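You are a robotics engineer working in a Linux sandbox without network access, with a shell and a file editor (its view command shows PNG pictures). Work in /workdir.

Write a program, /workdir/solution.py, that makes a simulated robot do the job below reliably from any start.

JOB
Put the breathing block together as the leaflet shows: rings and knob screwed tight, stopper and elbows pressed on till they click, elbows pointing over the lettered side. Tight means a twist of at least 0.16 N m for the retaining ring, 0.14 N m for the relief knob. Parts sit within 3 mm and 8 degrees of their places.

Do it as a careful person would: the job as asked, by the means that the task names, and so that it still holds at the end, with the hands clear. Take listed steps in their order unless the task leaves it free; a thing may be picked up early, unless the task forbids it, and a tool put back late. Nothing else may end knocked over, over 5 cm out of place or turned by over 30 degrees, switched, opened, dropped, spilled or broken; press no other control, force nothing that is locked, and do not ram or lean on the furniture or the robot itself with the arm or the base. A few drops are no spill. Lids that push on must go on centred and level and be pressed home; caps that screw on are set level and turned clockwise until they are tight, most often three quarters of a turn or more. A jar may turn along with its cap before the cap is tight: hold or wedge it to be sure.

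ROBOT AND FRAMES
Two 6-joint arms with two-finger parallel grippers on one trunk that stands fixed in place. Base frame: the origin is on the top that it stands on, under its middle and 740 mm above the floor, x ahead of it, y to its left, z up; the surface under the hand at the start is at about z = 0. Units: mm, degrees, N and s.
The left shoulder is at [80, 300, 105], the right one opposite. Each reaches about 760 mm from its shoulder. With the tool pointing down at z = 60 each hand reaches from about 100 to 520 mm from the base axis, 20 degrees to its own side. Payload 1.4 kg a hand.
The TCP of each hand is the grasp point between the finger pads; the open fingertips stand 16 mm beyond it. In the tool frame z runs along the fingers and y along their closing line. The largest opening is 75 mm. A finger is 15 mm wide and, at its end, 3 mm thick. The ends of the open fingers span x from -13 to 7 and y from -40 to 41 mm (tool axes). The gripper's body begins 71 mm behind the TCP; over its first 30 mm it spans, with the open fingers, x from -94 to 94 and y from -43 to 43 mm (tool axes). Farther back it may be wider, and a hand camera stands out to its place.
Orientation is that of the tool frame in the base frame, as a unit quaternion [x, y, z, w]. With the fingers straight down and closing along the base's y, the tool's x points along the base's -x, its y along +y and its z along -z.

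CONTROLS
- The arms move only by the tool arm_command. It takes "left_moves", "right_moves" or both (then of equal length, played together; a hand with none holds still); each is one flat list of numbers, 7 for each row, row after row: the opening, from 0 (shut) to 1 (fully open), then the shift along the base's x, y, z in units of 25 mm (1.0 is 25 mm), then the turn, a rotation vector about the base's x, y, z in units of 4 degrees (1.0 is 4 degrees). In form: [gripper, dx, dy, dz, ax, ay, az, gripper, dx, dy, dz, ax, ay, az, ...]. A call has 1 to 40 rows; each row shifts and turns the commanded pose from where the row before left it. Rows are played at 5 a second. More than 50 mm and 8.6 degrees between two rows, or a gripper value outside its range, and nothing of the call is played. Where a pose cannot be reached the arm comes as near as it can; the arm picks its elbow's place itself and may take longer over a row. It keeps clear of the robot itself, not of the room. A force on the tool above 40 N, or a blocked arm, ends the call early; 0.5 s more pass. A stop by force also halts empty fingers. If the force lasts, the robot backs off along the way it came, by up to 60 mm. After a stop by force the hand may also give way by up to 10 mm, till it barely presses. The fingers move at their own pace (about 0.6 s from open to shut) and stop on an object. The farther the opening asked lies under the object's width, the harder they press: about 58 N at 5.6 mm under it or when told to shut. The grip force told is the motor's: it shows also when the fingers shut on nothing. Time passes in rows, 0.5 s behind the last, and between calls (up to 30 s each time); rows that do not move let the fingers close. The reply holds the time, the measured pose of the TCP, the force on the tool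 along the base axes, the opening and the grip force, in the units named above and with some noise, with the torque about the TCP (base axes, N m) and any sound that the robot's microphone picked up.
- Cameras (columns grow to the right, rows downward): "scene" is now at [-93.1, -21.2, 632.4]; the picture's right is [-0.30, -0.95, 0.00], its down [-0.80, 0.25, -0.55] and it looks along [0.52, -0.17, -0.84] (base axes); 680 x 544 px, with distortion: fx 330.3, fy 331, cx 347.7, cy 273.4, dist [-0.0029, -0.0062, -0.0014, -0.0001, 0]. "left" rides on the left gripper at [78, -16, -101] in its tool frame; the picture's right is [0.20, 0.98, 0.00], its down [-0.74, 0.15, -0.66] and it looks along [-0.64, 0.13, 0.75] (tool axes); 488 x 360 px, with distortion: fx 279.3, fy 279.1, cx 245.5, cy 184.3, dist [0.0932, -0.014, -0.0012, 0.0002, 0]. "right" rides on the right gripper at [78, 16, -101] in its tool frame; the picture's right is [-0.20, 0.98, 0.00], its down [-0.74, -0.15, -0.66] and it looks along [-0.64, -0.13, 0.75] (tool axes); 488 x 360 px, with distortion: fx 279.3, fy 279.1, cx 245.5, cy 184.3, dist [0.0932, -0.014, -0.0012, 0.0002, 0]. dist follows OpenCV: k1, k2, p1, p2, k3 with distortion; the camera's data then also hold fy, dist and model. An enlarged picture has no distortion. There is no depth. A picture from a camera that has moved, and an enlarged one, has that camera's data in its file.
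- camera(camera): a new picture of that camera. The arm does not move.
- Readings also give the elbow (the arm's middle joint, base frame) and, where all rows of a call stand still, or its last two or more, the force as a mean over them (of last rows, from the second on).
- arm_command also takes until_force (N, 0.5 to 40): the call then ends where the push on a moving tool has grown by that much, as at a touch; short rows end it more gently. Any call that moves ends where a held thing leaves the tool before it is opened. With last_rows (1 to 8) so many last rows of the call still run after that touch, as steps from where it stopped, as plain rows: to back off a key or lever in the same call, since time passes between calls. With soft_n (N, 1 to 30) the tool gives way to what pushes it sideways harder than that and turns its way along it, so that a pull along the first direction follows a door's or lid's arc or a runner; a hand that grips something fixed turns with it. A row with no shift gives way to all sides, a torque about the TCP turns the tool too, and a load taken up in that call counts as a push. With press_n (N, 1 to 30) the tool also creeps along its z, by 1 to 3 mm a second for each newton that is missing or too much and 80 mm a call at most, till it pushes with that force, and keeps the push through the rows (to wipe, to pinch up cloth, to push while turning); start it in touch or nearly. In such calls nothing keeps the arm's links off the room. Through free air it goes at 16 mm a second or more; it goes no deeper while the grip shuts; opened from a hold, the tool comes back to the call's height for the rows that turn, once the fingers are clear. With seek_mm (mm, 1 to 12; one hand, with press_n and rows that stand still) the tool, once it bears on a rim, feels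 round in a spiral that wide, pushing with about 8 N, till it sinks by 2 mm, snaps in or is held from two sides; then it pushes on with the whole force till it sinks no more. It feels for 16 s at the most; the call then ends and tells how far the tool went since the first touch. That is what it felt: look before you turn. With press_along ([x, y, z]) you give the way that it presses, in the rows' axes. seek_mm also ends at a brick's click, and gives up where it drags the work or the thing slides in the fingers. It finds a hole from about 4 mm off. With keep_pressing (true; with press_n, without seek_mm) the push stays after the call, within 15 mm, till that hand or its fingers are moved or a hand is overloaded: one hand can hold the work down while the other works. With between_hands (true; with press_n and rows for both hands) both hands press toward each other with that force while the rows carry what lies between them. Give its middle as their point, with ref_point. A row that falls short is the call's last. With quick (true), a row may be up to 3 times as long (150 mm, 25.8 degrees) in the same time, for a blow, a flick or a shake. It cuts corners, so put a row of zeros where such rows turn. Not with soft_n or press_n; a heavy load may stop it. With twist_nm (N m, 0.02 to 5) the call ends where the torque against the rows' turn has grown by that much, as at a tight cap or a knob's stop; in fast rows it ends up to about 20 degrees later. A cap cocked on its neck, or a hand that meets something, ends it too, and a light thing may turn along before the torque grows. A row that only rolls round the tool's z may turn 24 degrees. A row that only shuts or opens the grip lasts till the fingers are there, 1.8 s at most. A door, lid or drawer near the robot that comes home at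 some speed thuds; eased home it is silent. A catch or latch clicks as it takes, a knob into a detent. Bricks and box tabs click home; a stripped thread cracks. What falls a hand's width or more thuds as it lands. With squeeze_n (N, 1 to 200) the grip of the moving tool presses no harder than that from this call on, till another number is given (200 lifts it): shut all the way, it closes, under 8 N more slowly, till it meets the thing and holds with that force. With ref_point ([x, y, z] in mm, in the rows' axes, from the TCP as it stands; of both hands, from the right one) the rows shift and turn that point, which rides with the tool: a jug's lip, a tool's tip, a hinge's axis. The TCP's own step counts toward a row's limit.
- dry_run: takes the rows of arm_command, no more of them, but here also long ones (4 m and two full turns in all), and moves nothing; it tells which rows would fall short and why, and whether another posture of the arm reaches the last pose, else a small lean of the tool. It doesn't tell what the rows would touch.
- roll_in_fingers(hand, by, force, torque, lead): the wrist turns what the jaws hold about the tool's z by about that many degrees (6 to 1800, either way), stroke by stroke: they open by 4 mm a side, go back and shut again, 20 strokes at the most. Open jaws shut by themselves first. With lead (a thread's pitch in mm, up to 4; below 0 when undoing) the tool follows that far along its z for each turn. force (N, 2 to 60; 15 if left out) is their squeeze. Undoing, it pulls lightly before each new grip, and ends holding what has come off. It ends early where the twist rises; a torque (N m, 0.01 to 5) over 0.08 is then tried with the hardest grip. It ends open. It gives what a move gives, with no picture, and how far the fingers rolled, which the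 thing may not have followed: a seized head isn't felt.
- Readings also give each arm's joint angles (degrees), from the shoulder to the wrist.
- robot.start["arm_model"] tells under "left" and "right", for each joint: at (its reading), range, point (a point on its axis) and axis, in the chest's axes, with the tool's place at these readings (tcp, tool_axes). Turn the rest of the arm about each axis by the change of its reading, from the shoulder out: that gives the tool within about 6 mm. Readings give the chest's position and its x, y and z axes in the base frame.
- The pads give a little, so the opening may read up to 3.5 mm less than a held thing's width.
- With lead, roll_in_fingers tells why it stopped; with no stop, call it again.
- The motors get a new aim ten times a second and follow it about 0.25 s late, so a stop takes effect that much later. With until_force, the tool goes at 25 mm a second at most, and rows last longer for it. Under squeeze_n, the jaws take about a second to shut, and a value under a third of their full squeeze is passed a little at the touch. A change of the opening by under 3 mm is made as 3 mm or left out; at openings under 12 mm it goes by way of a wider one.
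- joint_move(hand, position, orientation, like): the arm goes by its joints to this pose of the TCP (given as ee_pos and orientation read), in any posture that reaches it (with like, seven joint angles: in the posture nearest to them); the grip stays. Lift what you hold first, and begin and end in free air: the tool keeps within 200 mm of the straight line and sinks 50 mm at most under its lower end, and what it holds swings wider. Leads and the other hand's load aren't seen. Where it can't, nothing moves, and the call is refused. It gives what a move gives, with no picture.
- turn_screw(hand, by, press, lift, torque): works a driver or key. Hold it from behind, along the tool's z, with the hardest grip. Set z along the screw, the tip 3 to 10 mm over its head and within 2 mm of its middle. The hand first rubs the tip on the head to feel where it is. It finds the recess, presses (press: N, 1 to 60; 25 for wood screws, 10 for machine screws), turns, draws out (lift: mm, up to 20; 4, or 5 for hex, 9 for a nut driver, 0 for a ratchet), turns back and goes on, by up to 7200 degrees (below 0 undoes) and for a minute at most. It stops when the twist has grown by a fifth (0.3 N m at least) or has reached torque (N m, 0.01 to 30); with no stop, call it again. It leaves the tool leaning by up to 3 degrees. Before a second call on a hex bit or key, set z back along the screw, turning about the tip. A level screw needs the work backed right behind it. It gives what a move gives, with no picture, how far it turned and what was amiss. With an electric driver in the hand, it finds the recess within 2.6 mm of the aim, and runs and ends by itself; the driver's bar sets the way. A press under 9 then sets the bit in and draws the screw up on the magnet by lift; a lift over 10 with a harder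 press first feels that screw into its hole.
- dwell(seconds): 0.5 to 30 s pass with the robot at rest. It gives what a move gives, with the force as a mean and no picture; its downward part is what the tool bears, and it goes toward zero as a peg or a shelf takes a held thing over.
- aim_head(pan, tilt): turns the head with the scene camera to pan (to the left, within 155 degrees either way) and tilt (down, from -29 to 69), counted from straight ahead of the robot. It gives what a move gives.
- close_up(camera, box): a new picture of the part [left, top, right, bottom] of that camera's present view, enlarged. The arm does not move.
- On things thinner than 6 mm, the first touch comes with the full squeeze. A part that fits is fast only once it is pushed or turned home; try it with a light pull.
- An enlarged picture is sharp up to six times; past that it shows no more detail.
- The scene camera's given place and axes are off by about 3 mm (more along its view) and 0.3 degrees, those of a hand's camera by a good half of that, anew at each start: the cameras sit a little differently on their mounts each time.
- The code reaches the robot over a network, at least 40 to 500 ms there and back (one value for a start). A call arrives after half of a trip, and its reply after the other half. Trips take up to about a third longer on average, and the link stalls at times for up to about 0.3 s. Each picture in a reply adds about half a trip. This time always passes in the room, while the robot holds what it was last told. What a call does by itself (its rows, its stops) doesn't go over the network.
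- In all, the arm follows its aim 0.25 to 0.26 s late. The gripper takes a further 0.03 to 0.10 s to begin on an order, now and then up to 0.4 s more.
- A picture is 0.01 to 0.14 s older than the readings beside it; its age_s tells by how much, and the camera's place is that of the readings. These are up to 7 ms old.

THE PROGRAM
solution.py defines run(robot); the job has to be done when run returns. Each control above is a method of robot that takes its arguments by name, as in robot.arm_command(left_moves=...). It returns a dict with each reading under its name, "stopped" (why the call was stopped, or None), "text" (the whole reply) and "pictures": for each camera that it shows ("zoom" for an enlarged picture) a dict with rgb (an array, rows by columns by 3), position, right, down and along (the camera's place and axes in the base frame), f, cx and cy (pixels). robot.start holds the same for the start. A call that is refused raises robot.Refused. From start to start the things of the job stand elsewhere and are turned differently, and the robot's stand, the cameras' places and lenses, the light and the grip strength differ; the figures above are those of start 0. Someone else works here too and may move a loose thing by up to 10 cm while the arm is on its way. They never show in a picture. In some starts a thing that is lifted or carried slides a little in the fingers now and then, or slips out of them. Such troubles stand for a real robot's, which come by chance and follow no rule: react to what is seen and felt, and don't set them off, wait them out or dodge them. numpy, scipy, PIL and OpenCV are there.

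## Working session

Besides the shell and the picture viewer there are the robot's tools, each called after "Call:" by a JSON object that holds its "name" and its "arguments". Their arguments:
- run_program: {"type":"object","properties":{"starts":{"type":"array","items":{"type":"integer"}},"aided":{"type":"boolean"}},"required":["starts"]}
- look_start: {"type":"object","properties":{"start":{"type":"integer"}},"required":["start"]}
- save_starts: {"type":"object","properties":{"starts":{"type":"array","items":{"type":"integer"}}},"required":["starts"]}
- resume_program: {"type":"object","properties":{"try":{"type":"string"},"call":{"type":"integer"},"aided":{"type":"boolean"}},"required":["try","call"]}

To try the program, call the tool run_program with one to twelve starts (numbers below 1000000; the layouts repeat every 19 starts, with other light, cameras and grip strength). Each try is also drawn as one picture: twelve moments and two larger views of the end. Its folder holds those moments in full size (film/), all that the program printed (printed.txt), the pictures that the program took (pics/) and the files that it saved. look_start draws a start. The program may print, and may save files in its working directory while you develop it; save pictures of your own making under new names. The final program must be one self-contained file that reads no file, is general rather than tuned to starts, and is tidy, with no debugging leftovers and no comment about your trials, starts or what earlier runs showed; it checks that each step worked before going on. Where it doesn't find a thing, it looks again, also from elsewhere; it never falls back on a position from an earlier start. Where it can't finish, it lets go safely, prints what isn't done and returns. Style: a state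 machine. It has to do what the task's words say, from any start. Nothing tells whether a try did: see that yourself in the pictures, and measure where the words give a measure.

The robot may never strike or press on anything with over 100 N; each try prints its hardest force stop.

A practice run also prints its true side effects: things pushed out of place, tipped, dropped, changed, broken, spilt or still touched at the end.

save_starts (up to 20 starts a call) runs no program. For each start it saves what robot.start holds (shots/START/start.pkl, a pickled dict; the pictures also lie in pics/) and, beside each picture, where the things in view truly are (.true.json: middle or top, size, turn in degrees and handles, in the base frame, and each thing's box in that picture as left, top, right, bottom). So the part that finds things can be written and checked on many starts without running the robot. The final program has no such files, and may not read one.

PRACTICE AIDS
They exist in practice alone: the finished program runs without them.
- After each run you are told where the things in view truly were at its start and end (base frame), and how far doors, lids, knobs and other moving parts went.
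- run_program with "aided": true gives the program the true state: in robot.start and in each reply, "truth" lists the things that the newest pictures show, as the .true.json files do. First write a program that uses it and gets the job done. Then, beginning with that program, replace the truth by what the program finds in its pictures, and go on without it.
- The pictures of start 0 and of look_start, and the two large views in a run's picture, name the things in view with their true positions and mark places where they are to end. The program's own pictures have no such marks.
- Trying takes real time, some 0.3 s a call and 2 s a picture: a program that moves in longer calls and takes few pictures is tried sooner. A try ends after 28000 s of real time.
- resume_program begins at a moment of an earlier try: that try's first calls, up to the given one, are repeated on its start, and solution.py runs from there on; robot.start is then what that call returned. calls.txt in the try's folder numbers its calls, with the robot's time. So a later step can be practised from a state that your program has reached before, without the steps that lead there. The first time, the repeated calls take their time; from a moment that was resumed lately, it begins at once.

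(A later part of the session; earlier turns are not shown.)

```bash
cd /workdir && cat src/f_bench.py src/h_plan.py
```

```text
# ---------------------------------------------------------------------------------- the bench

@dataclass(eq=False)
class Part:
    kind: Kind
    place: np.ndarray
    merit: float = 1.0      # how clearly it was seen, about 1 for a good sighting
    port: str = None        # set once it is mounted
    hidden: bool = False    # only a hand camera has seen it

    @property
    def middle(self):
        return apply(self.place, self.kind.middle)

    @property
    def points(self):
        return apply(self.place, self.kind.points)

    @property
    def lean(self):
        """By how much it has fallen over about its y axis, or zero if it stands."""
        lean = lean_toward(self.place, yaw_of(self.place))
        return lean if abs(lean) > 45 and abs(self.place[2, 1]) < 0.8 else 0.0

    @property
    def turn_doubt(self):
        """The likely error of its yaw, if the yaw shows."""
        return 0 if self.kind.round and abs(self.place[2, 2]) > 0.9 else 8

    def levelled(self):
        """The same part, if it is round turned about its axis till its y axis is level."""
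        return Part(self.kind, self.place @ about(Z, self.kind.round * bearing(-self.place[2])))

    def flipped(self):
        return Part(self.kind, self.place @ pose(2 * self.kind.middle, X * 180))

    def tipped(self, degrees):
        """The same part, tipped about its middle toward each of six bearings."""
        turns = apply(about(Z, np.arange(0, 360, 60)), X * degrees)
        return [Part(self.kind, changed(self.place, np.r_[0, 0, 0, turn], self.kind.middle)) for turn in turns]

    def likenesses(self):
        """Its pose, and for a fallen part the pose that looks the same but rights it the other way round."""
        if self.lean and self.kind.either_way_up:
            return self.place, self.flipped().place
        if self.kind.round and abs(self.lean) > 160:
            return self.place, self.place @ about(Z, 180)
        return (self.place,)

    def posts(self):
        """Upright cylinders that enclose the part, each as x, y, top and radius."""
        profile, slope = self.kind.body.profile, np.sin(np.radians(lean_of(self.place)))
        levels, posts = self.kind.height * np.array([0, 0.25, 0.65, 1]), []
        for low, high in zip(levels, levels[1:]):
            radius, ends = profile[profile[:, 1] > low, 0].max(), apply(self.place, np.outer((low, high), Z))
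            posts.append((*ends[:, :2].mean(0), ends[:, 2].max() + radius * slope, radius + slope))
        if not self.kind.round:
            posts += [(*apply(self.place @ SPOUT.place, Z * way) + Z * SPOUT.radius, 13) for way in (20, 30)]
        return posts


def box_distance(frame, points, half):
    """Level distance of points from a rectangle, negative inside it."""
    beyond = abs(apply(inv(frame), points)[..., :2]) - half
    return norm(np.maximum(beyond, 0), axis=-1) + np.minimum(beyond.max(-1), 0)


def table_grid(step):
    return np.mgrid[80:760:step, -780:781:step, 0:1].reshape(3, -1).T.astype(float)


class Bench:
    """Where things are, as last seen."""

    def __init__(self, feet):
        self.feet = feet
        self.block = self.leaflet = None
        self.trays, self.parts = [], []

    def ground(self, point):
        if box_distance(self.block, point, BLOCK_HALF) < 0:
            return BLOCK_TOP
        return TRAY_FLOOR * any(box_distance(tray, point, TRAY_HALF) < 0 for tray in self.trays)

    def seat_of(self, kind, port):
        return self.block @ PORTS[port].place @ along(Z, kind.rest)

    def is_home(self, part, port):
        off = inv(self.seat_of(part.kind, port)) @ part.place
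        return norm(off[:3, 3]) < 2.8 and lean_of(off) < 7 and (part.kind.round or abs(yaw_of(off)) < 6)

    def set_block(self, block):
        self.block = block
        for part in self.parts:
            if part.port:
                part.place = self.seat_of(part.kind, part.port)

    def port_under(self, part):
        return next((port for port in part.kind.ports
                     if norm((self.seat_of(part.kind, port) - part.place)[:2, 3]) < 5), None)

    def block_shape(self):
        """The ports with all that is mounted on them."""
        return Shape(BLOCK, *(Placed(part.kind.shape, PORTS[part.port].place @ along(Z, part.kind.rest))
                              for part in self.parts if part.port))

    def loose(self, kind):
        return [part for part in self.parts if part.kind is kind and not part.port]

    def stack(self, port):
        return sorted((part for part in self.parts if part.port == port), key=lambda part: KINDS.index(part.kind))

    def open_steps(self):
        """What is still to be mounted, and where, in the leaflet's order."""
        done = [(part.kind, part.port) for part in self.parts]
        return [(kind, port) for kind in KINDS for port in kind.ports if (kind, port) not in done]

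    def lacking(self, merit=0):
        """The kinds of which too few have been seen so clearly."""
        return [kind for kind in KINDS
                if sum(part.kind is kind and part.merit > merit for part in self.parts) < len(kind.ports)]

    def covers(self, without=None):
        return [Placed(part.kind.shape, part.place) for part in self.parts if part is not without]

    def has_room_for(self, part):
        """Whether a loose part could lie there: not in the robot, nor far out of reach, nor behind the leaflet."""
        if self.leaflet is not None:
            x, y, _ = apply(inv(self.leaflet), part.middle)
            if y > 0 and abs(x) < LEAFLET_HALF + 0.3 * y:
                return False
        return 70 < min(norm(part.middle[:2] - foot[:2, 3]) for foot in (pose(), *self.feet)) < 760

    def is_over_port(self, part):
        half = min(part.kind.radius, part.kind.height / 2) if 0 < abs(part.lean) < 160 else part.kind.radius
        return any(norm(part.middle[:2] - (self.block @ port.place)[:2, 3]) < port.radius + 0.7 * half
                   for port in PORTS.values())

    def rim_distance(self, points):
        """Level distance of points from the nearest rim of a tray."""
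        return np.min([abs(box_distance(tray, points, TRAY_HALF) + 2) - 2 for tray in self.trays], axis=0, initial=np.inf)

    def distance(self, points, without=()):
        """Distance of points from the nearest thing that rises from the table or from the floor of a tray."""
        shape, points = points.shape[:-1], points.reshape(-1, 3)
        x, y, z = np.float32(points.T.copy())
        gap = np.maximum(box_distance(self.block, points, BLOCK_HALF), z - BLOCK_TOP)
        gap = np.minimum(gap, np.maximum(self.rim_distance(points), z - TRAY_TOP))
        if self.leaflet is not None:
            across, back, _ = apply(inv(self.leaflet), points).T
            before = (z * LEAFLET_TOP[1] - back * LEAFLET_TOP[2]) / norm(LEAFLET_TOP)
            gap = np.minimum(gap, np.max([abs(across) - LEAFLET_HALF, z - LEAFLET_TOP[2], before], axis=0) - 4)
        posts = [*TRUNK, *((*foot[:2, 3], *size) for foot, size in product(self.feet, FOOT))]
        posts += [(*apply(self.block @ port.place, Z * port.top), port.radius)
                  for name, port in PORTS.items() if name not in without]
        posts += [post for part in self.parts if part not in without for post in part.posts()]
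        for post_x, post_y, top, radius in np.float32(posts):
            gap = np.minimum(gap, np.maximum(np.sqrt((x - post_x) ** 2 + (y - post_y) ** 2) - radius, z - top))
        return gap.reshape(shape)


# ---------------------------------------------------------------------------------- planning

YAWS, TILTS = np.arange(0, 360, 10), np.arange(-50, 61, 2.5)
HOVER = 22          # of the fingertips over a part before it is gripped, and of a part over its port
SLACK = 11          # by which the fingers open wider than a part


def gripper_points(opening):
    """Points on the outside of the gripper, in the tool frame."""
    points = [(x, opening / 2 + y, z) for x, z in ((7.2, 12.6), (0, 14.5), (-7, 16.5)) for y in (0, 3)]
    for z, far, thickness in ((6, -12, 4), (-1, -17, 5), (-8, -23, 6), (-15, -30, 8), (-23, -38, 11),
                              (-31, -49, 14), (-40, -66, 18), (-48, -94, 23), (-60, -94, 26)):
        points += [(x, opening / 2 + y, z) for x in np.linspace(8, far, 2 - far // 30) for y in (0, thickness)]
    points += [(x, y, z) for x in (-94, -44, 12) for y in (14, 43) for z in (-69, -120, -180)]
    points += [(x, y, z) for x, z in ((35, -104), (62, -101), (80, -86), (94, -101), (77, -117)) for y in (8, 28)]
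    return np.r_[points, np.multiply(points, (1, -1, 1))]


def grip_place(part):
    """Where a part is gripped, in its own frame, and how wide it is there."""
    kind = part.kind
    if not part.lean:
        return Z * kind.hold, kind.width
    if not kind.round:
        return apply(SPOUT.place, Z * (SPOUT.top - kind.radius) / 2), SPOUT.top + kind.radius
    if abs(part.lean) > 115:
        return Z * (kind.belly + 2), 2 * kind.radius
    return Z * min(kind.hold + 3, kind.height - 6), 2 * kind.radius


def grip_width(part):
    return grip_place(part)[1]


def grip_turns(part):
    """The bearings of the hand, counted from a part's yaw, at which the fingers fit round it."""
    if part.kind.round and not 0 < abs(part.lean) < 160:
        return YAWS
    return np.array([0, 180] if part.lean else [-90, 75, 90, 105])


def stroke_lengths(costs):
    """For each of the yaws, through how many degrees the hand can turn clockwise from it."""
    free = np.array([np.roll(costs < np.inf, steps, 0) for steps in range(1, 22)])
    return 10 * free.cumprod(0).sum(0)


@dataclass
class Plan:
    """An arm takes a part, to mount it on a port or else to put it down in a handier way."""
    cost: float
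    arm: Arm = None
    part: Part = None
    place: np.ndarray = None
    turn: float = 0
    tilt: float = 0
    port: str = None
    stand: Part = None
    opening: float = None       # given if the part is only pinched as it lies


class Planner:
    """Weighs hand poses by how near they come to things and to the arm's limits."""
    RELAY = 5       # the cost of handling a part once more

    def __init__(self, bench, arms):
        self.bench, self.arms = bench, arms
        self.random = np.random.default_rng(0)
        self.variety = 0        # random cost, so that a grip that has failed is not chosen over and over
        self.daring = 0         # by how much the hand may seem to overlap things

    def grip_point(self, part):
        """Where the fingertips reach down to: below the axis of a fallen part, but not down to a tray's rim beside it."""
        place, width = grip_place(part)
        point = apply(part.place, place)
        pinches = point + apply(about(Z, yaw_of(part.place) + grip_turns(part)), Y * (width / 2 + 3))
        cramped = part.middle[2] > TRAY_TOP and self.bench.rim_distance(pinches).min() < 4
        floor = max(part.kind.lowest(part.place), cramped * TRAY_TOP)
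        point[2] = max(point[2] - 8 * (lean_of(part.place) > 45), floor + 2.5)
        return point

    def grip_depth(self, part):
        """How far the fingertips reach down past the top of a part."""
        return max(post[2] for post in part.posts()) - self.grip_point(part)[2]

    def grasp(self, part, turn, tilt):
        """The tool pose that grips a part, or a stack of them."""
        turn, tilt = np.broadcast_arrays(turn, tilt)
        corner = 7.3 * abs(np.sin(np.radians(tilt - 15)))       # by which the fingertip's lower corner leads
        tips = self.grip_point(part) + np.multiply.outer(corner, Z)
        return pose(tips) @ hand(yaw_of(part.place) + turn, tilt) @ pose(-TIP)

    def strain(self, arm, tools, opening, rise, without, back=0):
        """Cost of each tool pose, to be reached from so far above and back. It is infinite where that can't be done."""
        joints = arm.joints_for(tools)
        raised = arm.joints_for(along(Z, rise) @ tools @ along(Z, -back))
        room = np.minimum(arm.leeway(joints), arm.leeway(raised))
        costs, able = np.full(room.shape, np.inf), room > 1.5
        if able.any():
            shell = gripper_points(opening)
            points, reach = apply(tools[able], shell), norm(shell[:, ::2] - TIP[::2], axis=1)
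            floor = min(self.bench.ground(tools[able][0, :3, 3]), TRAY_FLOOR)
            gaps = np.minimum(self.bench.distance(points, without), points[..., 2] - floor + 99 * (reach < 30))
            gaps -= 0.025 * reach
            gaps = np.stack([gaps[:, reach < 30].min(1), gaps[:, reach >= 30].min(1)])
            costs[able] = (np.where(gaps > -self.daring, 8 * np.exp(-gaps / 4), np.inf).sum(0) + 4 * np.exp(-room[able] / 6)
                           + ((joints[able][:, 4:] / (50, 130)) ** 2).sum(1))
        return costs + self.variety * self.random.random(costs.shape)

    def grip_costs(self, arm, part, place=None):
        """Costs by turn and tilt of the hand at a part, or at another place of that part."""
        there = part if place is None else Part(part.kind, place)
        rise = self.grip_depth(there)
        tools = self.grasp(there, grip_turns(there)[:, None], TILTS)
        costs = self.strain(arm, tools, grip_width(there) + SLACK, rise + HOVER, [part], 0.4 * (rise + HOVER))
        able = costs < np.inf
        if able.any():
            eyes = apply(tools[able], arm.mount[:3, 3]) + Z * rise
            sight_lines = np.linspace(there.middle, eyes, 20)[1:10]
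            costs[able] += np.clip(5 - self.bench.distance(sight_lines, [part]).min(0), 0, 15) ** 2 / 15
        return costs

    def port_costs(self, arm, part, port, tools):
        """Costs of tool poses, listed by yaw, that hold a part at home on its port."""
        kind = part.kind
        costs = self.strain(arm, tools, kind.width + 9, kind.entry - kind.rest + 13, [part, port, *self.bench.stack(port)])
        if kind.joint == "screw":
            strokes = stroke_lengths(costs)
            costs = np.where(strokes >= 40, 0.3 * costs + 500 / (strokes + 1), np.inf)
        return costs

    def mount_costs(self, arm, part, port):
        """Costs by turn and tilt of mounting a part."""
        home = Part(part.kind, self.bench.seat_of(part.kind, port))
        costs = self.port_costs(arm, part, port, self.grasp(home, grip_turns(home)[:, None], TILTS))
        taken = any(other is not part and self.bench.port_under(other) == port for other in self.bench.loose(part.kind))
        costs += np.inf if taken else ((TILTS - 5) / 14) ** 2
        return costs.min(0, keepdims=True) if part.kind.round else costs

    def plan(self, kind, ports):
        """The next thing to do so that all loose parts of a kind get onto these ports."""
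        parts, direct = self.bench.loose(kind), {}
        picks = {(arm, part): self.grip_costs(arm, part) for arm, part in product(self.arms, parts)}
        mounts = {(arm, part, port): self.mount_costs(arm, part, port)
                  for arm, part, port in product(self.arms, parts, ports)}
        for (arm, part, port), mount in mounts.items():
            costs = picks[arm, part] + (np.inf if lean_of(part.place) > 12 else mount)
            turn, tilt = np.unravel_index(costs.argmin(), costs.shape)
            direct[arm, part, port] = Plan(costs.min(), arm, part, part.place, grip_turns(part)[turn], TILTS[tilt], port)

        def with_the_rest(plan):
            rest = [other.cost for other in direct.values() if other.part is not plan.part and other.port != plan.port]
            return min(plan.cost, 1000) + 0.9 * min([25, *rest])

        best = min(direct.values(), key=with_the_rest)
        for part, giver, taker in product(parts, self.arms, self.arms) if best.cost > 2 * self.RELAY else ():
            mount = np.min([mounts[taker, part, port] for port in ports], 0)
            if part.lean:       # once it stands, it can still be passed on
                mount = np.minimum(mount, 3 * self.RELAY)
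            for place in part.likenesses() if mount.min() < best.cost else ():
                best = min(best, self.relay(part, place, giver, taker, mount), key=lambda plan: plan.cost)
        return best

    def relay(self, part, place, giver, taker, mount):
        """The best way to put a part down so that it can be gripped better."""
        best, kind, found = Plan(np.inf), part.kind, Part(part.kind, place)
        pick, turns = self.grip_costs(giver, part, place), grip_turns(found)
        leans = lean_toward(place, yaw_of(place) + turns)[:, None]
        backward = (np.cos(np.radians(turns)) < 0).astype(int)[:, None]
        for stand in self.stands(part, giver, taker) if pick.min() < np.inf else ():
            put = self.grip_costs(giver, part, stand.place)
            tilts = TILTS + leans - stand.lean * (1 - 2 * backward)
            askew = abs(wrapped(tilts[..., None] - TILTS))
            if stand.lean:
                righting = TILTS + np.array([[stand.lean], [-stand.lean]])
                onward = put + self.askew_cost(kind, abs(righting - np.clip(righting, -45, 55)))
                costs = put[backward] + askew / 5 + onward.min() + mount.min() + 6 * self.RELAY
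            else:
                onward = (put if taker is giver else self.grip_costs(taker, part, stand.place)) + mount
                put = put.min(0) if kind.round or found.lean else put[:, None]
                costs = put + self.askew_cost(kind, askew) + onward.min()
            costs = costs + pick[..., None] + (TILTS / 40) ** 2 + self.RELAY
            turn, tilt, _ = np.unravel_index(costs.argmin(), costs.shape)
            if costs.min() < best.cost:
                best = Plan(costs.min(), giver, part, place, turns[turn], TILTS[tilt], stand=stand)
        return best

    def straddle(self, part, turn, tilt):
        """The tool pose, or a row of them, with the whole of a part midway between the fingers, and its width there."""
        across = apply(inv(self.grasp(part, turn, 0)), part.points)[:, 1]
        return self.grasp(part, turn, tilt) @ along(Y, (across.min() + across.max()) / 2), np.ptp(across)

    def pinch(self, part):
        """The best way to take hold of a part across any of its narrow sides."""
        best = Plan(np.inf)
        for arm, turn, slack in product(self.arms, YAWS, (SLACK, 2 * SLACK)):
            tools, width = self.straddle(part, turn, TILTS)
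            skew = width - min(self.straddle(part, turn + step, 0)[1] for step in (-15, 0, 15))
            costs = sum(self.strain(arm, tools, opening, self.grip_depth(part) + HOVER, [part])
                        for opening in (width + slack, 0)) + (TILTS / 25) ** 2 + 2 * skew + 100 / slack
            if width + slack < FULL_OPENING and costs.min() < best.cost:
                best = Plan(costs.min(), arm, part, part.place, turn, TILTS[costs.argmin()], opening=width + slack)
        return best

    @staticmethod
    def askew_cost(kind, degrees):
        """The cost of letting a part go while it leans."""
        return 12 * degrees / kind.tipping + 45 * (degrees / kind.tipping) ** 2

    def stands(self, part, giver, taker):
        """How a part may be put down: upright, or, if it has fallen, also on its side."""
        kind = part.kind
        for spot in self.free_spots(part, giver, taker):
            for yaw in YAWS[:1] if kind.round else YAWS[::3]:
                yield Part(kind, pose(spot, Z * yaw))
        lying = [stance for stance in kind.stances("fallen")[::2] if 0 < abs(Part(kind, stance).lean) < 130]
        for spot, stance in product(self.free_spots(part, giver, giver), lying) if part.lean else ():
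            yield Part(kind, kind.grounded(pose(spot) @ stance @ pose(-kind.middle), spot[2]))

    def free_spots(self, part, giver, taker):
        """Roomy places on the trays, or on the table between the things and the arms, near to both arms."""
        bench = self.bench
        hull = cv2.convexHull(np.float32([thing[:2, 3] for thing in (bench.block, *bench.trays, *bench.feet)]))
        spots = np.array([spot + Z * bench.ground(spot) for spot in table_grid(20) if spot[0] > 130])
        spots = spots[[z == TRAY_FLOOR or (z == 0 and cv2.pointPolygonTest(hull, (x, y), False) > 0) for x, y, z in spots]]
        room = bench.distance(spots, [part]) - part.kind.radius
        costs = np.where(room > 15, 20 * np.exp(-room / 25) + (spots[:, 2] == 0), np.inf)
        for arm in (giver, taker):
            costs += ((norm(spots - arm.foot[:3, 3], axis=1) - 310) / 120) ** 4
        for _ in range(4):
            spot = spots[costs.argmin()]
            if costs.min() < np.inf:
                yield spot
            costs[norm(spots - spot, axis=1) < 70] = np.inf

    def outlooks(self, arm, point, count):
        """Joint angles, as unlike as may be, from which the hand's camera sees a point from well clear of things."""
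        yaw, tilt, distance = self.random.uniform((-100, -15, 180), (100, 30, 460), (2000, 3)).T
        tools = hand(bearing(point - arm.foot[:3, 3]) + yaw, tilt)
        tools[:, :3, 3] = point - (tools @ arm.mount @ along(Z, distance))[:, :3, 3]
        joints = arm.joints_for(tools)
        able = np.flatnonzero((arm.leeway(joints) > 3) & (tools[:, 2, 3] > 125))
        able = able[self.bench.distance(apply(tools[able], gripper_points(FULL_OPENING))).min(1, initial=99) > 45]
        joints = joints[able[np.argsort(distance[able])[:45]]]
        chosen = list(joints[:1])
        while 0 < len(chosen) < count:
            chosen.append(joints[norm((joints[:, None] - chosen) / (8, 10, 15, 10, 12, 50), axis=2).min(1).argmax()])
        return sorted(chosen, key=lambda angles: angles[5])

    def low_way(self, arm, joints, part, held):
        """Stations that carry a part to joint angles, no higher over things than need be."""
        ends = arm.tool_at(np.array([arm.wanted, joints]))
        shell = np.vstack([gripper_points(arm.width), apply(held, part.kind.points)])
        for level in ends[:, 2, 3].max() + np.arange(5, 100, 15):
            lifted = arm.joints_for(along(Z, level - ends[:, 2, 3]) @ ends)
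            points = apply(arm.tool_at(np.linspace(*lifted, 40)), shell)
            if arm.leeway(lifted).min() > 1 and min(self.bench.distance(points, [part]).min(), points[..., 2].min() - 8) > 15:
                return [arm.wanted, *lifted, joints]
        return arm.high_way(joints)
```

```bash
cd /workdir && cat src/e_arm.py; cat tmp/fl1.py; cat dev/inject3.py; cat dev/wrapper.py
```

```text
# ---------------------------------------------------------------------------------- the arms

LIMITS = np.array([(-145, 145), (-80, 110), (22, 165), (-82, 82), (-75, 75), (-113, 113)], float)
WRIST, TIP = np.array([(-44, 0, -166.3), (0, 0, 14.5)])         # in the tool frame
UPPER_ARM, FOREARM, PALM, CROOK = 264, 252.3, 74, 13.75
FRICTION = np.array([0.15, 0.15, 0.15, 0.45, 0.5, 0.55])         # degrees by which a moving joint trails
ROW_UNITS = np.array([25, 25, 25, 4, 4, 4])
FULL_OPENING = 75
RISE, PARKED = np.array([(0, -5, 0, 0, 0, 0), (140, 30, 50, 70, 0, 0)], float)
FOLDED = (-12, 97, 68, 0)                                        # shoulder, elbow, nod and sway
INWARD = 70                                                      # farthest swing toward the other arm
TRUNK = ((0, 0, 700, 60), (0, 0, 50, 95))                        # as upright cylinders: x, y, top and radius
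FOOT = ((400, 50), (130, 80))                                    # the same about an arm's first axis


def slant(degrees):
    return np.multiply.outer(np.sin(np.radians(degrees)), X) + np.multiply.outer(np.cos(np.radians(degrees)), Z)


def forward(joints):
    """Tool pose over the arm's foot for these joint angles."""
    swing, shoulder, elbow, nod, sway, roll = np.moveaxis(joints, -1, 0)
    pitch = shoulder + elbow + nod
    wrist = (20, 0, 105.1) + UPPER_ARM * slant(shoulder) + FOREARM * slant(shoulder + elbow - CROOK) + PALM * slant(pitch)
    return about(Z, swing) @ pose(wrist) @ about(Y, pitch) @ about(X, sway) @ about(Z, roll) @ pose(-WRIST)


def inverse(tool):
    """Joint angles for a tool pose over the arm's foot. Out of reach, the elbow stays at its limit."""
    wrist = apply(tool, WRIST)
    swing = bearing(wrist)
    local = about(Z, -swing) @ tool
    pitch = np.degrees(np.arctan2(local[..., 0, 2], local[..., 2, 2])) % 360
    span = apply(local, WRIST) - (20, 0, 105.1) - PALM * slant(pitch)
    cosine = ((span ** 2).sum(-1) - UPPER_ARM ** 2 - FOREARM ** 2) / (2 * UPPER_ARM * FOREARM)
    elbow = np.clip(np.degrees(np.arccos(np.clip(cosine, -1, 1))) + CROOK, *LIMITS[2])
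    shoulder = bearing(span[..., ::-2]) - bearing((UPPER_ARM * Z + FOREARM * slant(elbow - CROOK))[..., ::-2])
    sway = -np.degrees(np.arcsin(np.clip(local[..., 1, 2], -1, 1)))
    return np.stack([swing, shoulder, elbow, pitch - shoulder - elbow, sway, bearing(local[..., 1, 1::-1])], -1)


def hand(yaw, tilt):
    """Tool orientation with a level closing line, whose fingers lean from straight down toward a bearing."""
    return about(Z, yaw) @ about(Y, 180 - np.asarray(tilt, float))


def sweep(stations, pace=42):
    """Rows of joint angles that pass through stations, at so many mm a row, and ease off at both ends."""
    fine = np.vstack([np.linspace(a, b, 30) for a, b in zip(stations, stations[1:])])
    tools = forward(fine)
    steps = change(tools[:-1], tools[1:])
    rows = np.r_[0, np.maximum(norm(steps[:, :3], axis=1) / pace, norm(steps[:, 3:], axis=1) / 6.5).cumsum()]
    count = int(rows[-1]) + 3
    paces = np.minimum(np.minimum(np.arange(count), np.arange(count)[::-1]) + 1, 3)
    return np.array([np.interp(paces.cumsum() / paces.sum() * rows[-1], rows, angle) for angle in fine.T]).T


class Arm:
    """One arm. It keeps a model of where the tool truly is for given readings, and moves by that model."""
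    # Likely errors: joint zeros, sag of three joints, backlash of the swing, pose of the foot, pose of the tool.
    DOUBT = np.r_[[2.0] * 6, [0.7] * 3, 0.1, [4.0] * 3, 0.6, 0.6, 0.1, [1.5] * 3, [0.3] * 3]

    def __init__(self, robot, side):
        self.robot, self.side = robot, side
        self.outward = 1 if side == "left" else -1
        self.signs = np.array([-self.outward, 1, 1, 1, -self.outward, -self.outward])
        self.foot = pose(np.multiply(robot.start["arm_model"][side]["point"][0], (1, 1, 0)))
        self.errors, self.backlash = np.zeros(len(self.DOUBT)), 0.0
        self.joints, self.opening = np.zeros(6), FULL_OPENING
        self.read(robot.start)
        self.aim_at(self.joints)
        self.picture, self.calibrated = robot.start["pictures"][side], False
        self.mount = inv(self.tool) @ Lens(self.picture).place

    def read(self, reply):
        """Take in a reply. The rounded joint angles and the noisy tool pose are merged."""
        angles = (np.delete(reply[self.side + "_joint angles"], 2) - (0, 0, 0, 0, 90, 0)) * self.signs
        turn = Rotation.from_quat(reply[self.side + "_orientation"]).as_rotvec(degrees=True)
        noise = np.array([0.12, 0.12, 0.12, 0.06, 0.06, 0.06])
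        miss = change(self.foot @ forward(angles), pose(reply[self.side + "_ee_pos"], turn)) / noise
        rates = self.rates(angles) / noise
        angles += np.linalg.solve(rates @ rates.T + np.eye(6) / 0.035 ** 2, rates @ miss)
        self.backlash = np.clip(self.backlash + (angles[0] - self.joints[0]) / 0.15, -1, 1)
        self.joints, self.reply = angles, reply
        self.width = reply[self.side + "_grip_width"]
        self.force, self.moment = np.array(reply[self.side + "_ft_force"]), np.array(reply[self.side + "_moment"])

    @staticmethod
    def rates(joints):
        """Shift and turn of the tool for a degree of each joint, one row for each."""
        return change(forward(joints), forward(joints + 0.01 * np.eye(6))) / 0.01

    @staticmethod
    def bends(joints, errors):
        upper, fore, palm = np.moveaxis(np.sin(np.radians(joints[..., 1:4].cumsum(-1) - (0, CROOK, 0))), -1, 0)
        bends = errors[:6] + 0 * joints
        bends[..., 1:4] += errors[6:9] * np.stack([1.4 * upper + fore + 0.3 * palm, fore + 0.3 * palm, palm], -1)
        return bends

    def tool_at(self, joints, errors=None, backlash=0.0):
        errors = self.errors if errors is None else errors
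        true = joints + self.bends(joints, errors)
        true[..., 0] -= (0.1 + errors[9]) * backlash
        return self.foot @ pose(errors[10:13], errors[13:16]) @ forward(true) @ pose(errors[16:19], errors[19:])

    def joints_for(self, tool):
        errors = self.errors
        true = inverse(inv(self.foot @ pose(errors[10:13], errors[13:16])) @ tool @ inv(pose(errors[16:19], errors[19:])))
        return true - self.bends(true - self.bends(true, errors), errors)

    def leeway(self, joints):
        """Degrees left to the nearest joint limit, or till the arm swings too near to the trunk."""
        to_limits = np.minimum(joints - LIMITS[:, 0], LIMITS[:, 1] - joints).min(-1)
        return np.minimum(to_limits, INWARD + self.outward * joints[..., 0])

    @property
    def tool(self):
        return self.tool_at(self.joints, backlash=self.backlash)

    def calibrate(self, sightings):
        """Fit the errors to sightings, each of readings, backlash and the tool pose seen. Tell the misses."""
        joints, backlash, seen = map(np.array, zip(*sightings))

        def misses(errors):
            miss = change(self.tool_at(joints, errors, backlash), seen) / (0.3, 0.3, 0.3, 0.15, 0.15, 0.15)
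            return np.r_[miss.ravel(), errors / self.DOUBT]

        self.errors = least_squares(misses, self.errors, loss="soft_l1", f_scale=2.5).x
        return norm(change(self.tool_at(joints, backlash=backlash), seen)[:, :3], axis=1)

    def aim_at(self, joints):
        """Note that the robot's aim has been set anew."""
        self.aim, self.wanted, self.ways, self.lag = joints, joints, np.zeros(6), np.zeros(6)

    def play(self, aims, **options):
        """Send joint aims as rows, and tell why they were stopped, if they were."""
        for first in range(0, len(aims), 40):
            tools = forward(np.vstack([self.aim, aims[first:first + 40]]))
            rows = np.insert(change(tools[:-1], tools[1:]) / ROW_UNITS, 0, self.opening / FULL_OPENING, 1)
            try:
                self.read(self.robot.arm_command(**{self.side + "_moves": rows.ravel().tolist()}, **options))
            except self.robot.Refused as refusal:
                self.wanted = self.aim - self.lag
                return str(refusal)
            self.aim = aims[first:first + 40][-1]
            short = norm(change(tools[-1], forward(self.joints))[:3]) > 16 + 2 * norm(self.force)
            if self.reply["stopped"] or short:
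                self.aim_at(self.joints)
                return self.reply["stopped"] or "the arm fell short"
        return None

    def follow(self, path, **options):
        """Go through joint angles, leading each joint by its friction and its lasting lag."""
        aims = []
        for joints in path:
            self.ways = np.clip(self.ways + (joints - self.wanted) / FRICTION, -1, 1)
            self.wanted = joints
            aims.append(joints + self.lag + FRICTION * self.ways)
        return self.play(np.clip(aims + aims[-1:], *LIMITS.T), **options)

    def go(self, path, free=True):
        """Follow a path to its end. Moves in free air teach the lasting lag."""
        start = self.wanted
        stopped = self.follow(path)
        if stopped:
            raise Setback(stopped)
        if free:
            miss, rates = self.wanted - self.joints_for(self.tool), self.rates(self.joints)[:, :3]
            wrist = 0.3 * miss[3:] * (abs(self.wanted - start)[3:] > 3)
            rest = np.linalg.solve(rates[:3].T, np.clip(0.6 * miss @ rates, -3, 3) - wrist @ rates[3:])
            self.lag = np.clip(self.lag + np.r_[rest, wrist], -3, 3)

    @property
    def goal(self):
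        return self.tool_at(self.wanted)

    def move(self, goal, pace=12, free=True):
        """Go straight to a tool pose, at so many mm a row."""
        step = change(self.goal, goal)
        rows = int(max(norm(step[:3]) / pace, norm(step[3:]) / 6)) + 1
        self.go(self.joints_for(changed(self.goal, np.outer(np.arange(1, rows + 1) / rows, step))), free)

    def settle(self):
        """Repeat the last aim, with the lag that was learnt, till the tool is about there."""
        for _ in range(4):
            if norm(change(self.goal, self.tool)[:3]) > 2.5:
                self.go([self.wanted])

    def high_way(self, joints):
        """Stations that rise, fold the arm, swing it round high over the bench, and come down to joint angles."""
        start, end = ([angles, angles + RISE, np.r_[angles[0], FOLDED, angles[5]]] for angles in (self.wanted, joints))
        return start + end[::-1]

    def travel(self, joints):
        self.go(sweep(self.high_way(joints)))

    def park(self):
        """Get out of the way. Rows add up small errors in the robot's aim, which a move to a given pose clears."""
        parked = PARKED * (self.outward, 1, 1, 1, 1, 1)
        if abs(self.wanted - parked).max() > 3:
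            self.travel(parked)
            tool = self.foot @ forward(parked)
            with suppress(self.robot.Refused):
                self.read(self.robot.joint_move(hand=self.side, position=tool[:3, 3].tolist(),
                                                orientation=Rotation.from_matrix(tool[:3, :3]).as_quat().tolist()))
                self.aim_at(self.joints if self.reply["stopped"] else parked)

    def grip(self, opening, squeeze=200):
        self.opening = min(opening, FULL_OPENING)
        self.play(np.array([self.aim] * 2), squeeze_n=squeeze)

    def look(self, covers=(), point=None, radius=None):
        """A picture of the hand's camera, enlarged round a point if one is given."""
        place = self.tool @ self.mount
        if point is None:
            picture = self.robot.camera(camera=self.side)["pictures"][self.side]
        else:
            box = Lens(self.picture, place).box_round(point, radius)
            picture = self.robot.close_up(camera=self.side, box=box)["pictures"]["zoom"]
        return View(picture, place, [Placed(Fingers(self.width), self.tool), *covers])

    def find_mount(self):
        """Correct the camera's place on the hand by where it sees the fingers."""
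        view = View(self.look().picture, self.mount)
        fit = view.locate(Fingers(self.width), pose(), (2, 2, 2, 0.15, 0.15, 0.15), view.eye, 1.2)
        if fit.score > 0.4:
            self.mount = inv(fit.place) @ self.mount
import sys; sys.path.insert(0,'dev'); sys.path.insert(0,'tmp')
from z1 import *
from rp import desc
import re
for f in sorted(glob.glob('runs/029*/notes.txt')):
    run=f.split('/')[1]; cnt={}
    for l in open(f):
        w=l.split()
        if w and w[0]=='part' and .15<float(w[1])<.78:
            v,P,lab,g=ov(run,int(w[-1][1:])); K=[k for k in KINDS if lab.startswith(k.name)][0]; cnt[K]=cnt.get(K,0)+1
            if cnt[K]>4: continue
            t=time.process_time(); s=sight(v,Part(K,g),(5,5,3,1,1),close=True); fl=sight(v,s.flipped(),(5,5,5,6,6),close=True)
            o=clearest(sight(v,x,(5,5,5,8,8),close=True) for x in s.tipped(20))
            if max(fl.merit,o.merit)>1.1*s.merit: print(run[-2:],w[-1],w[1],desc(s),'flip %.2f'%fl.merit,'tip %.2f'%o.merit,change(s.place,o.place).round(),'%.0fs'%(time.process_time()-t),flush=True)
"""Practice only: lets each kind go once, and skips what is given up."""
from inject2 import *
SKIP=set()
_open=Bench.open_steps; _lack=Bench.lacking
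Bench.open_steps=lambda s:[x for x in _open(s) if x not in SKIP]
Bench.lacking=lambda s,m=0:[k for k in _lack(s,m) if not any(x[0] is k for x in SKIP) or not s.loose(k) and any(x[0] is k for x in s.open_steps())]
_fin=Job.finish
def finish(self):
    st=self.bench.open_steps()
    if not st or self.bench.block is None: return _fin(self)
    k,p=st[0]; note('>> GIVEUP',k.name); SKIP.update(x for x in st if x[1]==p); self.setbacks=0; self.sought=[]
    return State.RECOVER
Job.finish=finish
import sys; sys.path.insert(0,'/workdir/dev')
from dbg import run
```

```bash
cd /workdir && sed -n 1,30p src/a_geometry.py; cat src/c_vision.py; cat tmp/pl1.out | cut -c1-260 | tail -n +6
```

```text
"""Put the breathing block together as its leaflet shows.

The scene camera finds the block and the loose parts. The hand cameras calibrate the arms on the
block, guide each grasp, and measure the held part against its port before it goes in. All seeing
is done by fitting the known outlines of the things to the edges in a picture.
Units are mm, degrees, N and N m. Poses are 4 x 4 matrices.
"""
from contextlib import suppress
from copy import copy
from dataclasses import dataclass
from enum import Enum
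from itertools import islice, product

import cv2
import numpy as np
from numpy.linalg import inv, norm
from scipy.optimize import least_squares
from scipy.spatial.transform import Rotation


class Setback(Exception):
    """A step did not go as it should."""


# ---------------------------------------------------------------------------------- poses

X, Y, Z = np.eye(3)


def pose(place=(0, 0, 0), turn=(0, 0, 0)):


# ---------------------------------------------------------------------------------- seeing

@dataclass
class Fit:
    """A fitted pose. The score is the share of the outline that lies on edges of the picture."""
    place: np.ndarray
    score: float = 0.0


class Lens:
    """Projection of one picture."""

    def __init__(self, picture, place=None):
        self.size = np.array(picture["rgb"].shape[1::-1])
        self.focal = np.array([picture["f"], picture.get("fy", picture["f"])])
        self.centre = np.array([picture["cx"], picture["cy"]])
        self.distortion = picture.get("dist", np.zeros(5))
        if place is None:
            axes = np.array([picture["right"], picture["down"], picture["along"]]).T
            place = pose(picture["position"], Rotation.from_matrix(axes).as_rotvec(degrees=True))
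        self.place, self.eye = place, place[:3, 3]

    def depth(self, points):
        return (points - self.eye) @ self.place[:3, 2]

    def pixels(self, points):
        local = (points - self.eye) @ self.place[:3, :3]
        x, y = np.moveaxis(np.clip(local[..., :2] / np.maximum(local[..., 2:], 1e-3), -2, 2), -1, 0)
        k1, k2, p1, p2, k3 = self.distortion
        r = x * x + y * y
        k = 1 + r * (k1 + r * (k2 + r * k3)) + 2 * p1 * y + 2 * p2 * x
        return np.stack([x * k + p2 * r, y * k + p1 * r], -1) * self.focal + self.centre

    def on_level(self, pixel, height):
        """The point at a given height that a pixel shows."""
        aim = np.array(pixel, float)
        for _ in range(4):
            ray = self.place[:3, :3] @ np.r_[(aim - self.centre) / self.focal, 1]
            aim += pixel - self.pixels(self.eye + ray)
        return self.eye + ray * (height - self.eye[2]) / min(ray[2], -1e-3)

    def shows(self, pixels, border=3):
        return ((pixels > border) & (pixels < self.size - 1 - border)).all(-1)

    def box_round(self, point, radius):
        """The part of the picture, enlarged six times at most, that holds a ball."""
        half = np.clip(radius * self.focal[1] / max(self.depth(point), 1) / self.size[1], 1 / 12, 1 / 2) * self.size
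        middle = np.clip(self.pixels(point), half, self.size - half)
        return np.r_[middle - half, middle + half].tolist()


class View(Lens):
    """A picture with its edges. Covers are the shapes that may stand before what is sought."""
    BINS = 8

    def __init__(self, picture, place=None, covers=()):
        super().__init__(picture, place)
        self.picture, self.covers = picture, list(covers)
        image = cv2.GaussianBlur(picture["rgb"].astype(np.float32), (0, 0), 0.8)
        self.dx, self.dy = cv2.Scharr(image, -1, 1, 0) / 32, cv2.Scharr(image, -1, 0, 1) / 32
        self.slope = np.sqrt((self.dx ** 2 + self.dy ** 2).mean(-1))
        self.grain = float(np.clip(np.quantile(self.slope[::3, ::3], 0.4), 0.3, 1.5))
        self.hsv = cv2.cvtColor(image / 255, cv2.COLOR_RGB2HSV)
        self.soft = cv2.GaussianBlur(image, (0, 0), 2)
        self.maps, self.masks = self.direction_maps(), {}

    def covered(self, covers):
        view = copy(self)
        view.covers = covers
        return view

    def tinted(self, tint):
        """Mask of the pixels at or beside a colour."""
        if tint not in self.masks:
            off = self.hsv - np.float32(tint[::2])
            off[..., 0] = wrapped(off[..., 0])
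            self.masks[tint] = cv2.dilate((abs(off) <= tint[1::2]).all(-1).astype(np.uint8), np.ones((5, 5)))
        return self.masks[tint]

    def sample(self, layer, pixels):
        flat = pixels.astype(np.float32).reshape(len(pixels), -1, 2)
        return cv2.remap(layer, flat, None, cv2.INTER_CUBIC).reshape(pixels.shape[:-1] + layer.shape[2:])

    def colours(self, points):
        """The mean colour round each of some points."""
        return self.sample(self.soft, self.pixels(points))

    def outline(self, shape, place, step, covered=True):
        """Visible edge points of a shape, with their pixels and their normals in the picture."""
        points, tangents = Placed(shape, place).edges(self.eye, step)
        shown = self.shows(self.pixels(points))
        for cover in self.covers if covered else ():
            shown[shown] = ~cover.hides(points[shown], self.eye)
        points, tangents = points[shown], tangents[shown]
        pixels = self.pixels(points)
        run = self.pixels(points + 0.05 * tangents) - pixels
        return points, pixels, run[:, ::-1] * (1, -1) / (norm(run, axis=1, keepdims=True) + 1e-12)

    @staticmethod
    def sides(pixels, normals):
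        """Which of eight ways each point of an outline faces."""
        offsets = pixels - pixels.sum(0) / max(len(pixels), 1)
        return (bearing(normals * np.sign((offsets * normals).sum(1, keepdims=True))) // 45 % 8).astype(int)

    def direction_maps(self):
        """For each direction, a blurred map of the edges that run that way."""
        strength = np.maximum(self.slope - 1.5 * self.grain, 0)
        strength /= strength + 4 * self.grain
        angle = np.arctan2(2 * (self.dx * self.dy).sum(-1), (self.dx ** 2 - self.dy ** 2).sum(-1))
        return np.array([cv2.GaussianBlur(strength * (np.maximum(np.cos(angle - a), 0) ** 2 - 0.25), (0, 0), 1.3)
                         for a in np.linspace(0, 2 * np.pi, self.BINS, endpoint=False, dtype=np.float32)])

    def search(self, lines, spots, yaws, tint=None):
        """Likely poses of a large shape of straight edges among spots and yaws, the best first."""
        maps = self.maps * (1 if tint is None else self.tinted(tint))
        maps = np.array([cv2.GaussianBlur(layer, (0, 0), 1.5) for layer in maps])
        scores = []
        for yaw in yaws:
            points, tangents = Placed(lines, about(Z, yaw)).edges(self.eye, lines.length / 60)
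            pixels = self.pixels(spots[:, None] + points)
            run = self.pixels(spots[:, None] + points + tangents) - pixels
            bins = np.round((bearing(run) + 90) / 180 * self.BINS).astype(int) % self.BINS
            x, y = np.moveaxis(np.clip(np.round(pixels).astype(int), 0, self.size - 1), -1, 0)
            scores.append((maps[bins, y, x] * self.shows(pixels)).mean(1))
        turns, scores = np.argmax(scores, 0), np.max(scores, 0)
        while scores.max() > 0:
            best = scores.argmax()
            yield pose(spots[best], Z * yaws[turns[best]])
            scores[norm(spots - spots[best], axis=1) < 20] = 0

    def scan(self, shape, stances, middle, tint, step, reach=60):
        """Likely poses of a small shape anywhere in the picture, the best first. Stances are poses over the origin."""
        mask = self.tinted(tint)
        maps, found = self.maps * mask, []
        for cell in np.mgrid[reach:self.size[0] + reach:2 * reach, reach:self.size[1] + reach:2 * reach].reshape(2, -1).T:
            x, y = cell = np.minimum(cell, self.size - reach)
            if not mask[y - reach:y + reach, x - reach:x + reach].any():
                continue
            for stance in stances:
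                centre = apply(stance, middle)
                spot = self.on_level(cell, centre[2])
                if self.depth(spot) > 2 * self.focal[0]:
                    break
                _, pixels, normals = self.outline(shape, pose(spot - centre) @ stance, step, covered=False)
                sides = self.sides(pixels, normals) // 2      # a match on all sides counts for more than a strong one on a few
                scores = sum(np.sqrt(np.maximum(self.shift_scores(maps, pixels[sides == side], normals[sides == side], reach), 0))
                             for side in range(4))
                shift = np.array(cv2.minMaxLoc(scores)[3]) - reach
                found.append(Fit(pose(self.on_level(cell + shift, centre[2]) - centre) @ stance, scores.max()))
        return sorted(found, key=lambda fit: -fit.score)

    def shift_scores(self, maps, pixels, normals, reach):
        """How well an outline matches at each shift of up to so many pixels."""
        bins = np.round(bearing(normals) / 180 * self.BINS).astype(int) % self.BINS
        scores = np.zeros((2 * reach + 1, 2 * reach + 1), np.float32)
        for (x, y), k in zip((np.round(pixels).astype(int) - reach).tolist(), bins):
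            patch = maps[k][max(y, 0):y + 2 * reach + 1, max(x, 0):x + 2 * reach + 1]
            top, left = max(-y, 0), max(-x, 0)
            scores[top:top + patch.shape[0], left:left + patch.shape[1]] += patch
        return scores / max(len(pixels), 1)

    def crossings(self, pixels, normals, reach, count):
        """Offsets and weights of the strongest edges met along each normal."""
        ways = np.arange(-reach - 1, reach + 1.01, 0.5)
        probes = pixels[:, None] + normals[:, None] * ways[:, None]
        dx, dy = self.sample(self.dx, probes), self.sample(self.dy, probes)
        nx, ny = normals.T.astype(np.float32)[:, :, None, None]
        across = np.sqrt(((dx * nx + dy * ny) ** 2).mean(-1))
        aslant = np.sqrt(((dy * nx - dx * ny) ** 2).mean(-1))
        a, b, c = across[:, :-2], across[:, 1:-1], across[:, 2:]
        strength = np.maximum(b - 1.5 * aslant[:, 1:-1] - self.grain, 0)
        weights = np.where((b > a) & (b >= c), strength / (strength + 3 * self.grain), 0)
        offsets = ways[1:-1] + 0.25 * (a - c) / np.minimum(a - 2 * b + c, -1e-6)
        best = np.argsort(-weights, 1)[:, :count]
        return np.take_along_axis(offsets, best, 1).astype(np.float32), np.take_along_axis(weights, best, 1)

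    def rates(self, points, pivot):
        """Pixels that each point moves for a unit of shift, and of turn about the pivot."""
        arms = np.radians(points - pivot)
        moves = np.stack([axis + 0 * arms for axis in (X, Y, Z)] + [np.cross(axis, arms) for axis in (X, Y, Z)], 1)
        return (self.pixels(points[:, None] + 0.01 * moves) - self.pixels(points)[:, None]) / 0.01

    def locate(self, shape, guess, doubt, middle, step, peaks=2):
        """Fit a shape near a guessed pose. Doubt gives the guess's likely error in shift and turn."""
        doubt = np.maximum(np.array(doubt, float), 1e-3)
        points, pixels, normals = self.outline(shape, guess, step)
        if len(points) < 20:
            return Fit(guess)
        prior = np.diag(doubt ** -2)
        rate = self.rates(points, apply(guess, middle)).mean(0)
        spread = inv(prior + rate @ rate.T / 2)
        reach = int(np.clip(3 * norm(rate * doubt[:, None], axis=0).max(), 3, 120))
        scores = self.shift_scores(self.maps, pixels, normals, reach)
        tops = np.argwhere((scores == cv2.dilate(scores, np.ones((11, 11)))) & (scores >= 0.6 * scores.max()))
        tops = sorted(tops, key=lambda top: -scores[tuple(top)])[:peaks]
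        scatter = np.random.default_rng(0).normal(size=(40, 6)) @ np.linalg.cholesky(spread).T
        scatter[0] = 0
        fits = [Fit(guess)]
        for top in tops:
            fit = Fit(changed(guess, spread @ rate @ (top[::-1] - reach) / 2, middle))
            for trials, span, blur in ((scatter, 14, 3.0), (0.3 * scatter[:10], 5, 1.5), (scatter[:1], 3, 0.8)):
                fit = self.refine(shape, fit.place, guess, prior, middle, step, trials, span, blur)
            fits.append(fit)
        return max(fits, key=lambda fit: fit.score)

    def refine(self, shape, place, guess, prior, middle, step, trials, span, blur):
        """Draw the outline onto the nearest edges from several trial poses and keep the best."""
        points, pixels, normals = self.outline(shape, place, step)
        if len(points) < 20:
            return Fit(place)
        offsets, weights = self.crossings(pixels, normals, span, 2 + span // 4)
        slopes = np.einsum("nij,nj->ni", self.rates(points, apply(place, middle)), normals)
        drift = change(guess @ pose(middle), place @ pose(middle))
        trust = 300 / max(len(points), 150)
        for width in np.geomspace(blur, max(blur / 2.5, 0.7), 8):
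            misses = offsets - (trials @ slopes.T).astype(np.float32)[..., None]
            pulls = weights * np.exp(misses ** 2 * np.float32(-0.5 / width ** 2))
            nearest = pulls.argmax(-1)[..., None]
            miss, pull = (np.take_along_axis(a, nearest, -1)[..., 0] for a in (misses, pulls))
            stiffness = trust * (pull[:, None] * slopes.T) @ slopes + prior
            force = trust * (pull * miss) @ slopes - (drift + trials) @ prior
            trials = trials + np.linalg.solve(stiffness, force[..., None])[..., 0]
        best = pull.sum(1).argmax()
        return Fit(changed(place, trials[best], middle), float(pull[best].mean()))

    def tally(self, shape, place, step):
        """The points of a placed shape that lie within about a millimetre of an edge, less those that do not."""
        _, pixels, normals = self.outline(shape, place, step)
        if len(pixels) < 20:
            return 0.0
        scale = self.focal[0] / self.depth(place[:3, 3])
        offsets, weights = self.crossings(pixels, normals, int(2 * scale) + 1, 3)
        return ((weights * np.exp(-(offsets / 1.2 / scale) ** 2)).max(1) - 0.3).sum()

    def support(self, shape, place, tint, step):
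        """How well a placed shape is borne out by edges of its colour on all of its sides."""
        _, pixels, normals = self.outline(shape, place, step)
        whole = self.pixels(Placed(shape, place).edges(self.eye, step)[0])
        if len(pixels) < max(20, 0.35 * len(whole)) or self.shows(whole).mean() < 0.7:
            return 0.0
        offsets, weights = self.crossings(pixels, normals, 3, 2)
        pulls = (weights * np.exp(-offsets ** 2)).max(1)
        sides = self.sides(pixels, normals)
        counts = np.bincount(sides)
        shares = (np.bincount(sides, pulls) + pulls.mean()) / (counts + 1)
        x, y = np.round(pixels).astype(int).T
        harmonic_mean = 1 / np.average(1 / (shares + 0.02), weights=np.sqrt(counts + 1))
        return float(np.sqrt(self.tinted(tint)[y, x].mean()) * harmonic_mean)
5 7s seat>L12:1 seat>R15:2 disc>L12:1 disc>R15:1 dome>R12:1 dome>L17:1 ring>R5:3 ring>L17:6 popp>L15:2 spri>L12:2 knob>R10:3 sens>R12:1 sens~L47:16 sens>L12:1 elbo>L15:1 elbo>R17:2 stop>R5:2
6 4s seat>R12:2 seat>R5:2 disc>R10:1 disc>L15:2 dome>R10:1 dome>R15:1 ring>R5:3 ring>R22:6 popp>L20:1 spri>L20:2 knob>R5:3 sens>R7:1 sens>L25:3 elbo>R5:3 elbo>L27:4 stop>R10:2
7 4s seat>R7:1 seat>R10:1 disc>R10:1 disc>R20:2 dome>R10:1 dome>R12:1 ring>R7:3 ring>R12:4 popp>R15:2 spri>R10:1 knob>R10:4 sens>R12:1 sens>R15:2 elbo>R15:3 elbo>L35:6 stop>R12:2
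8 4s seat>L10:1 seat>R12:1 disc>L10:0 disc>R12:1 dome>L10:1 dome>R12:1 ring>L5:3 ring>R7:4 popp>L20:2 spri>L20:2 knob>R7:4 sens>L10:1 sens>R15:2 elbo>R10:2 elbo>L7:2 stop>R10:1
```

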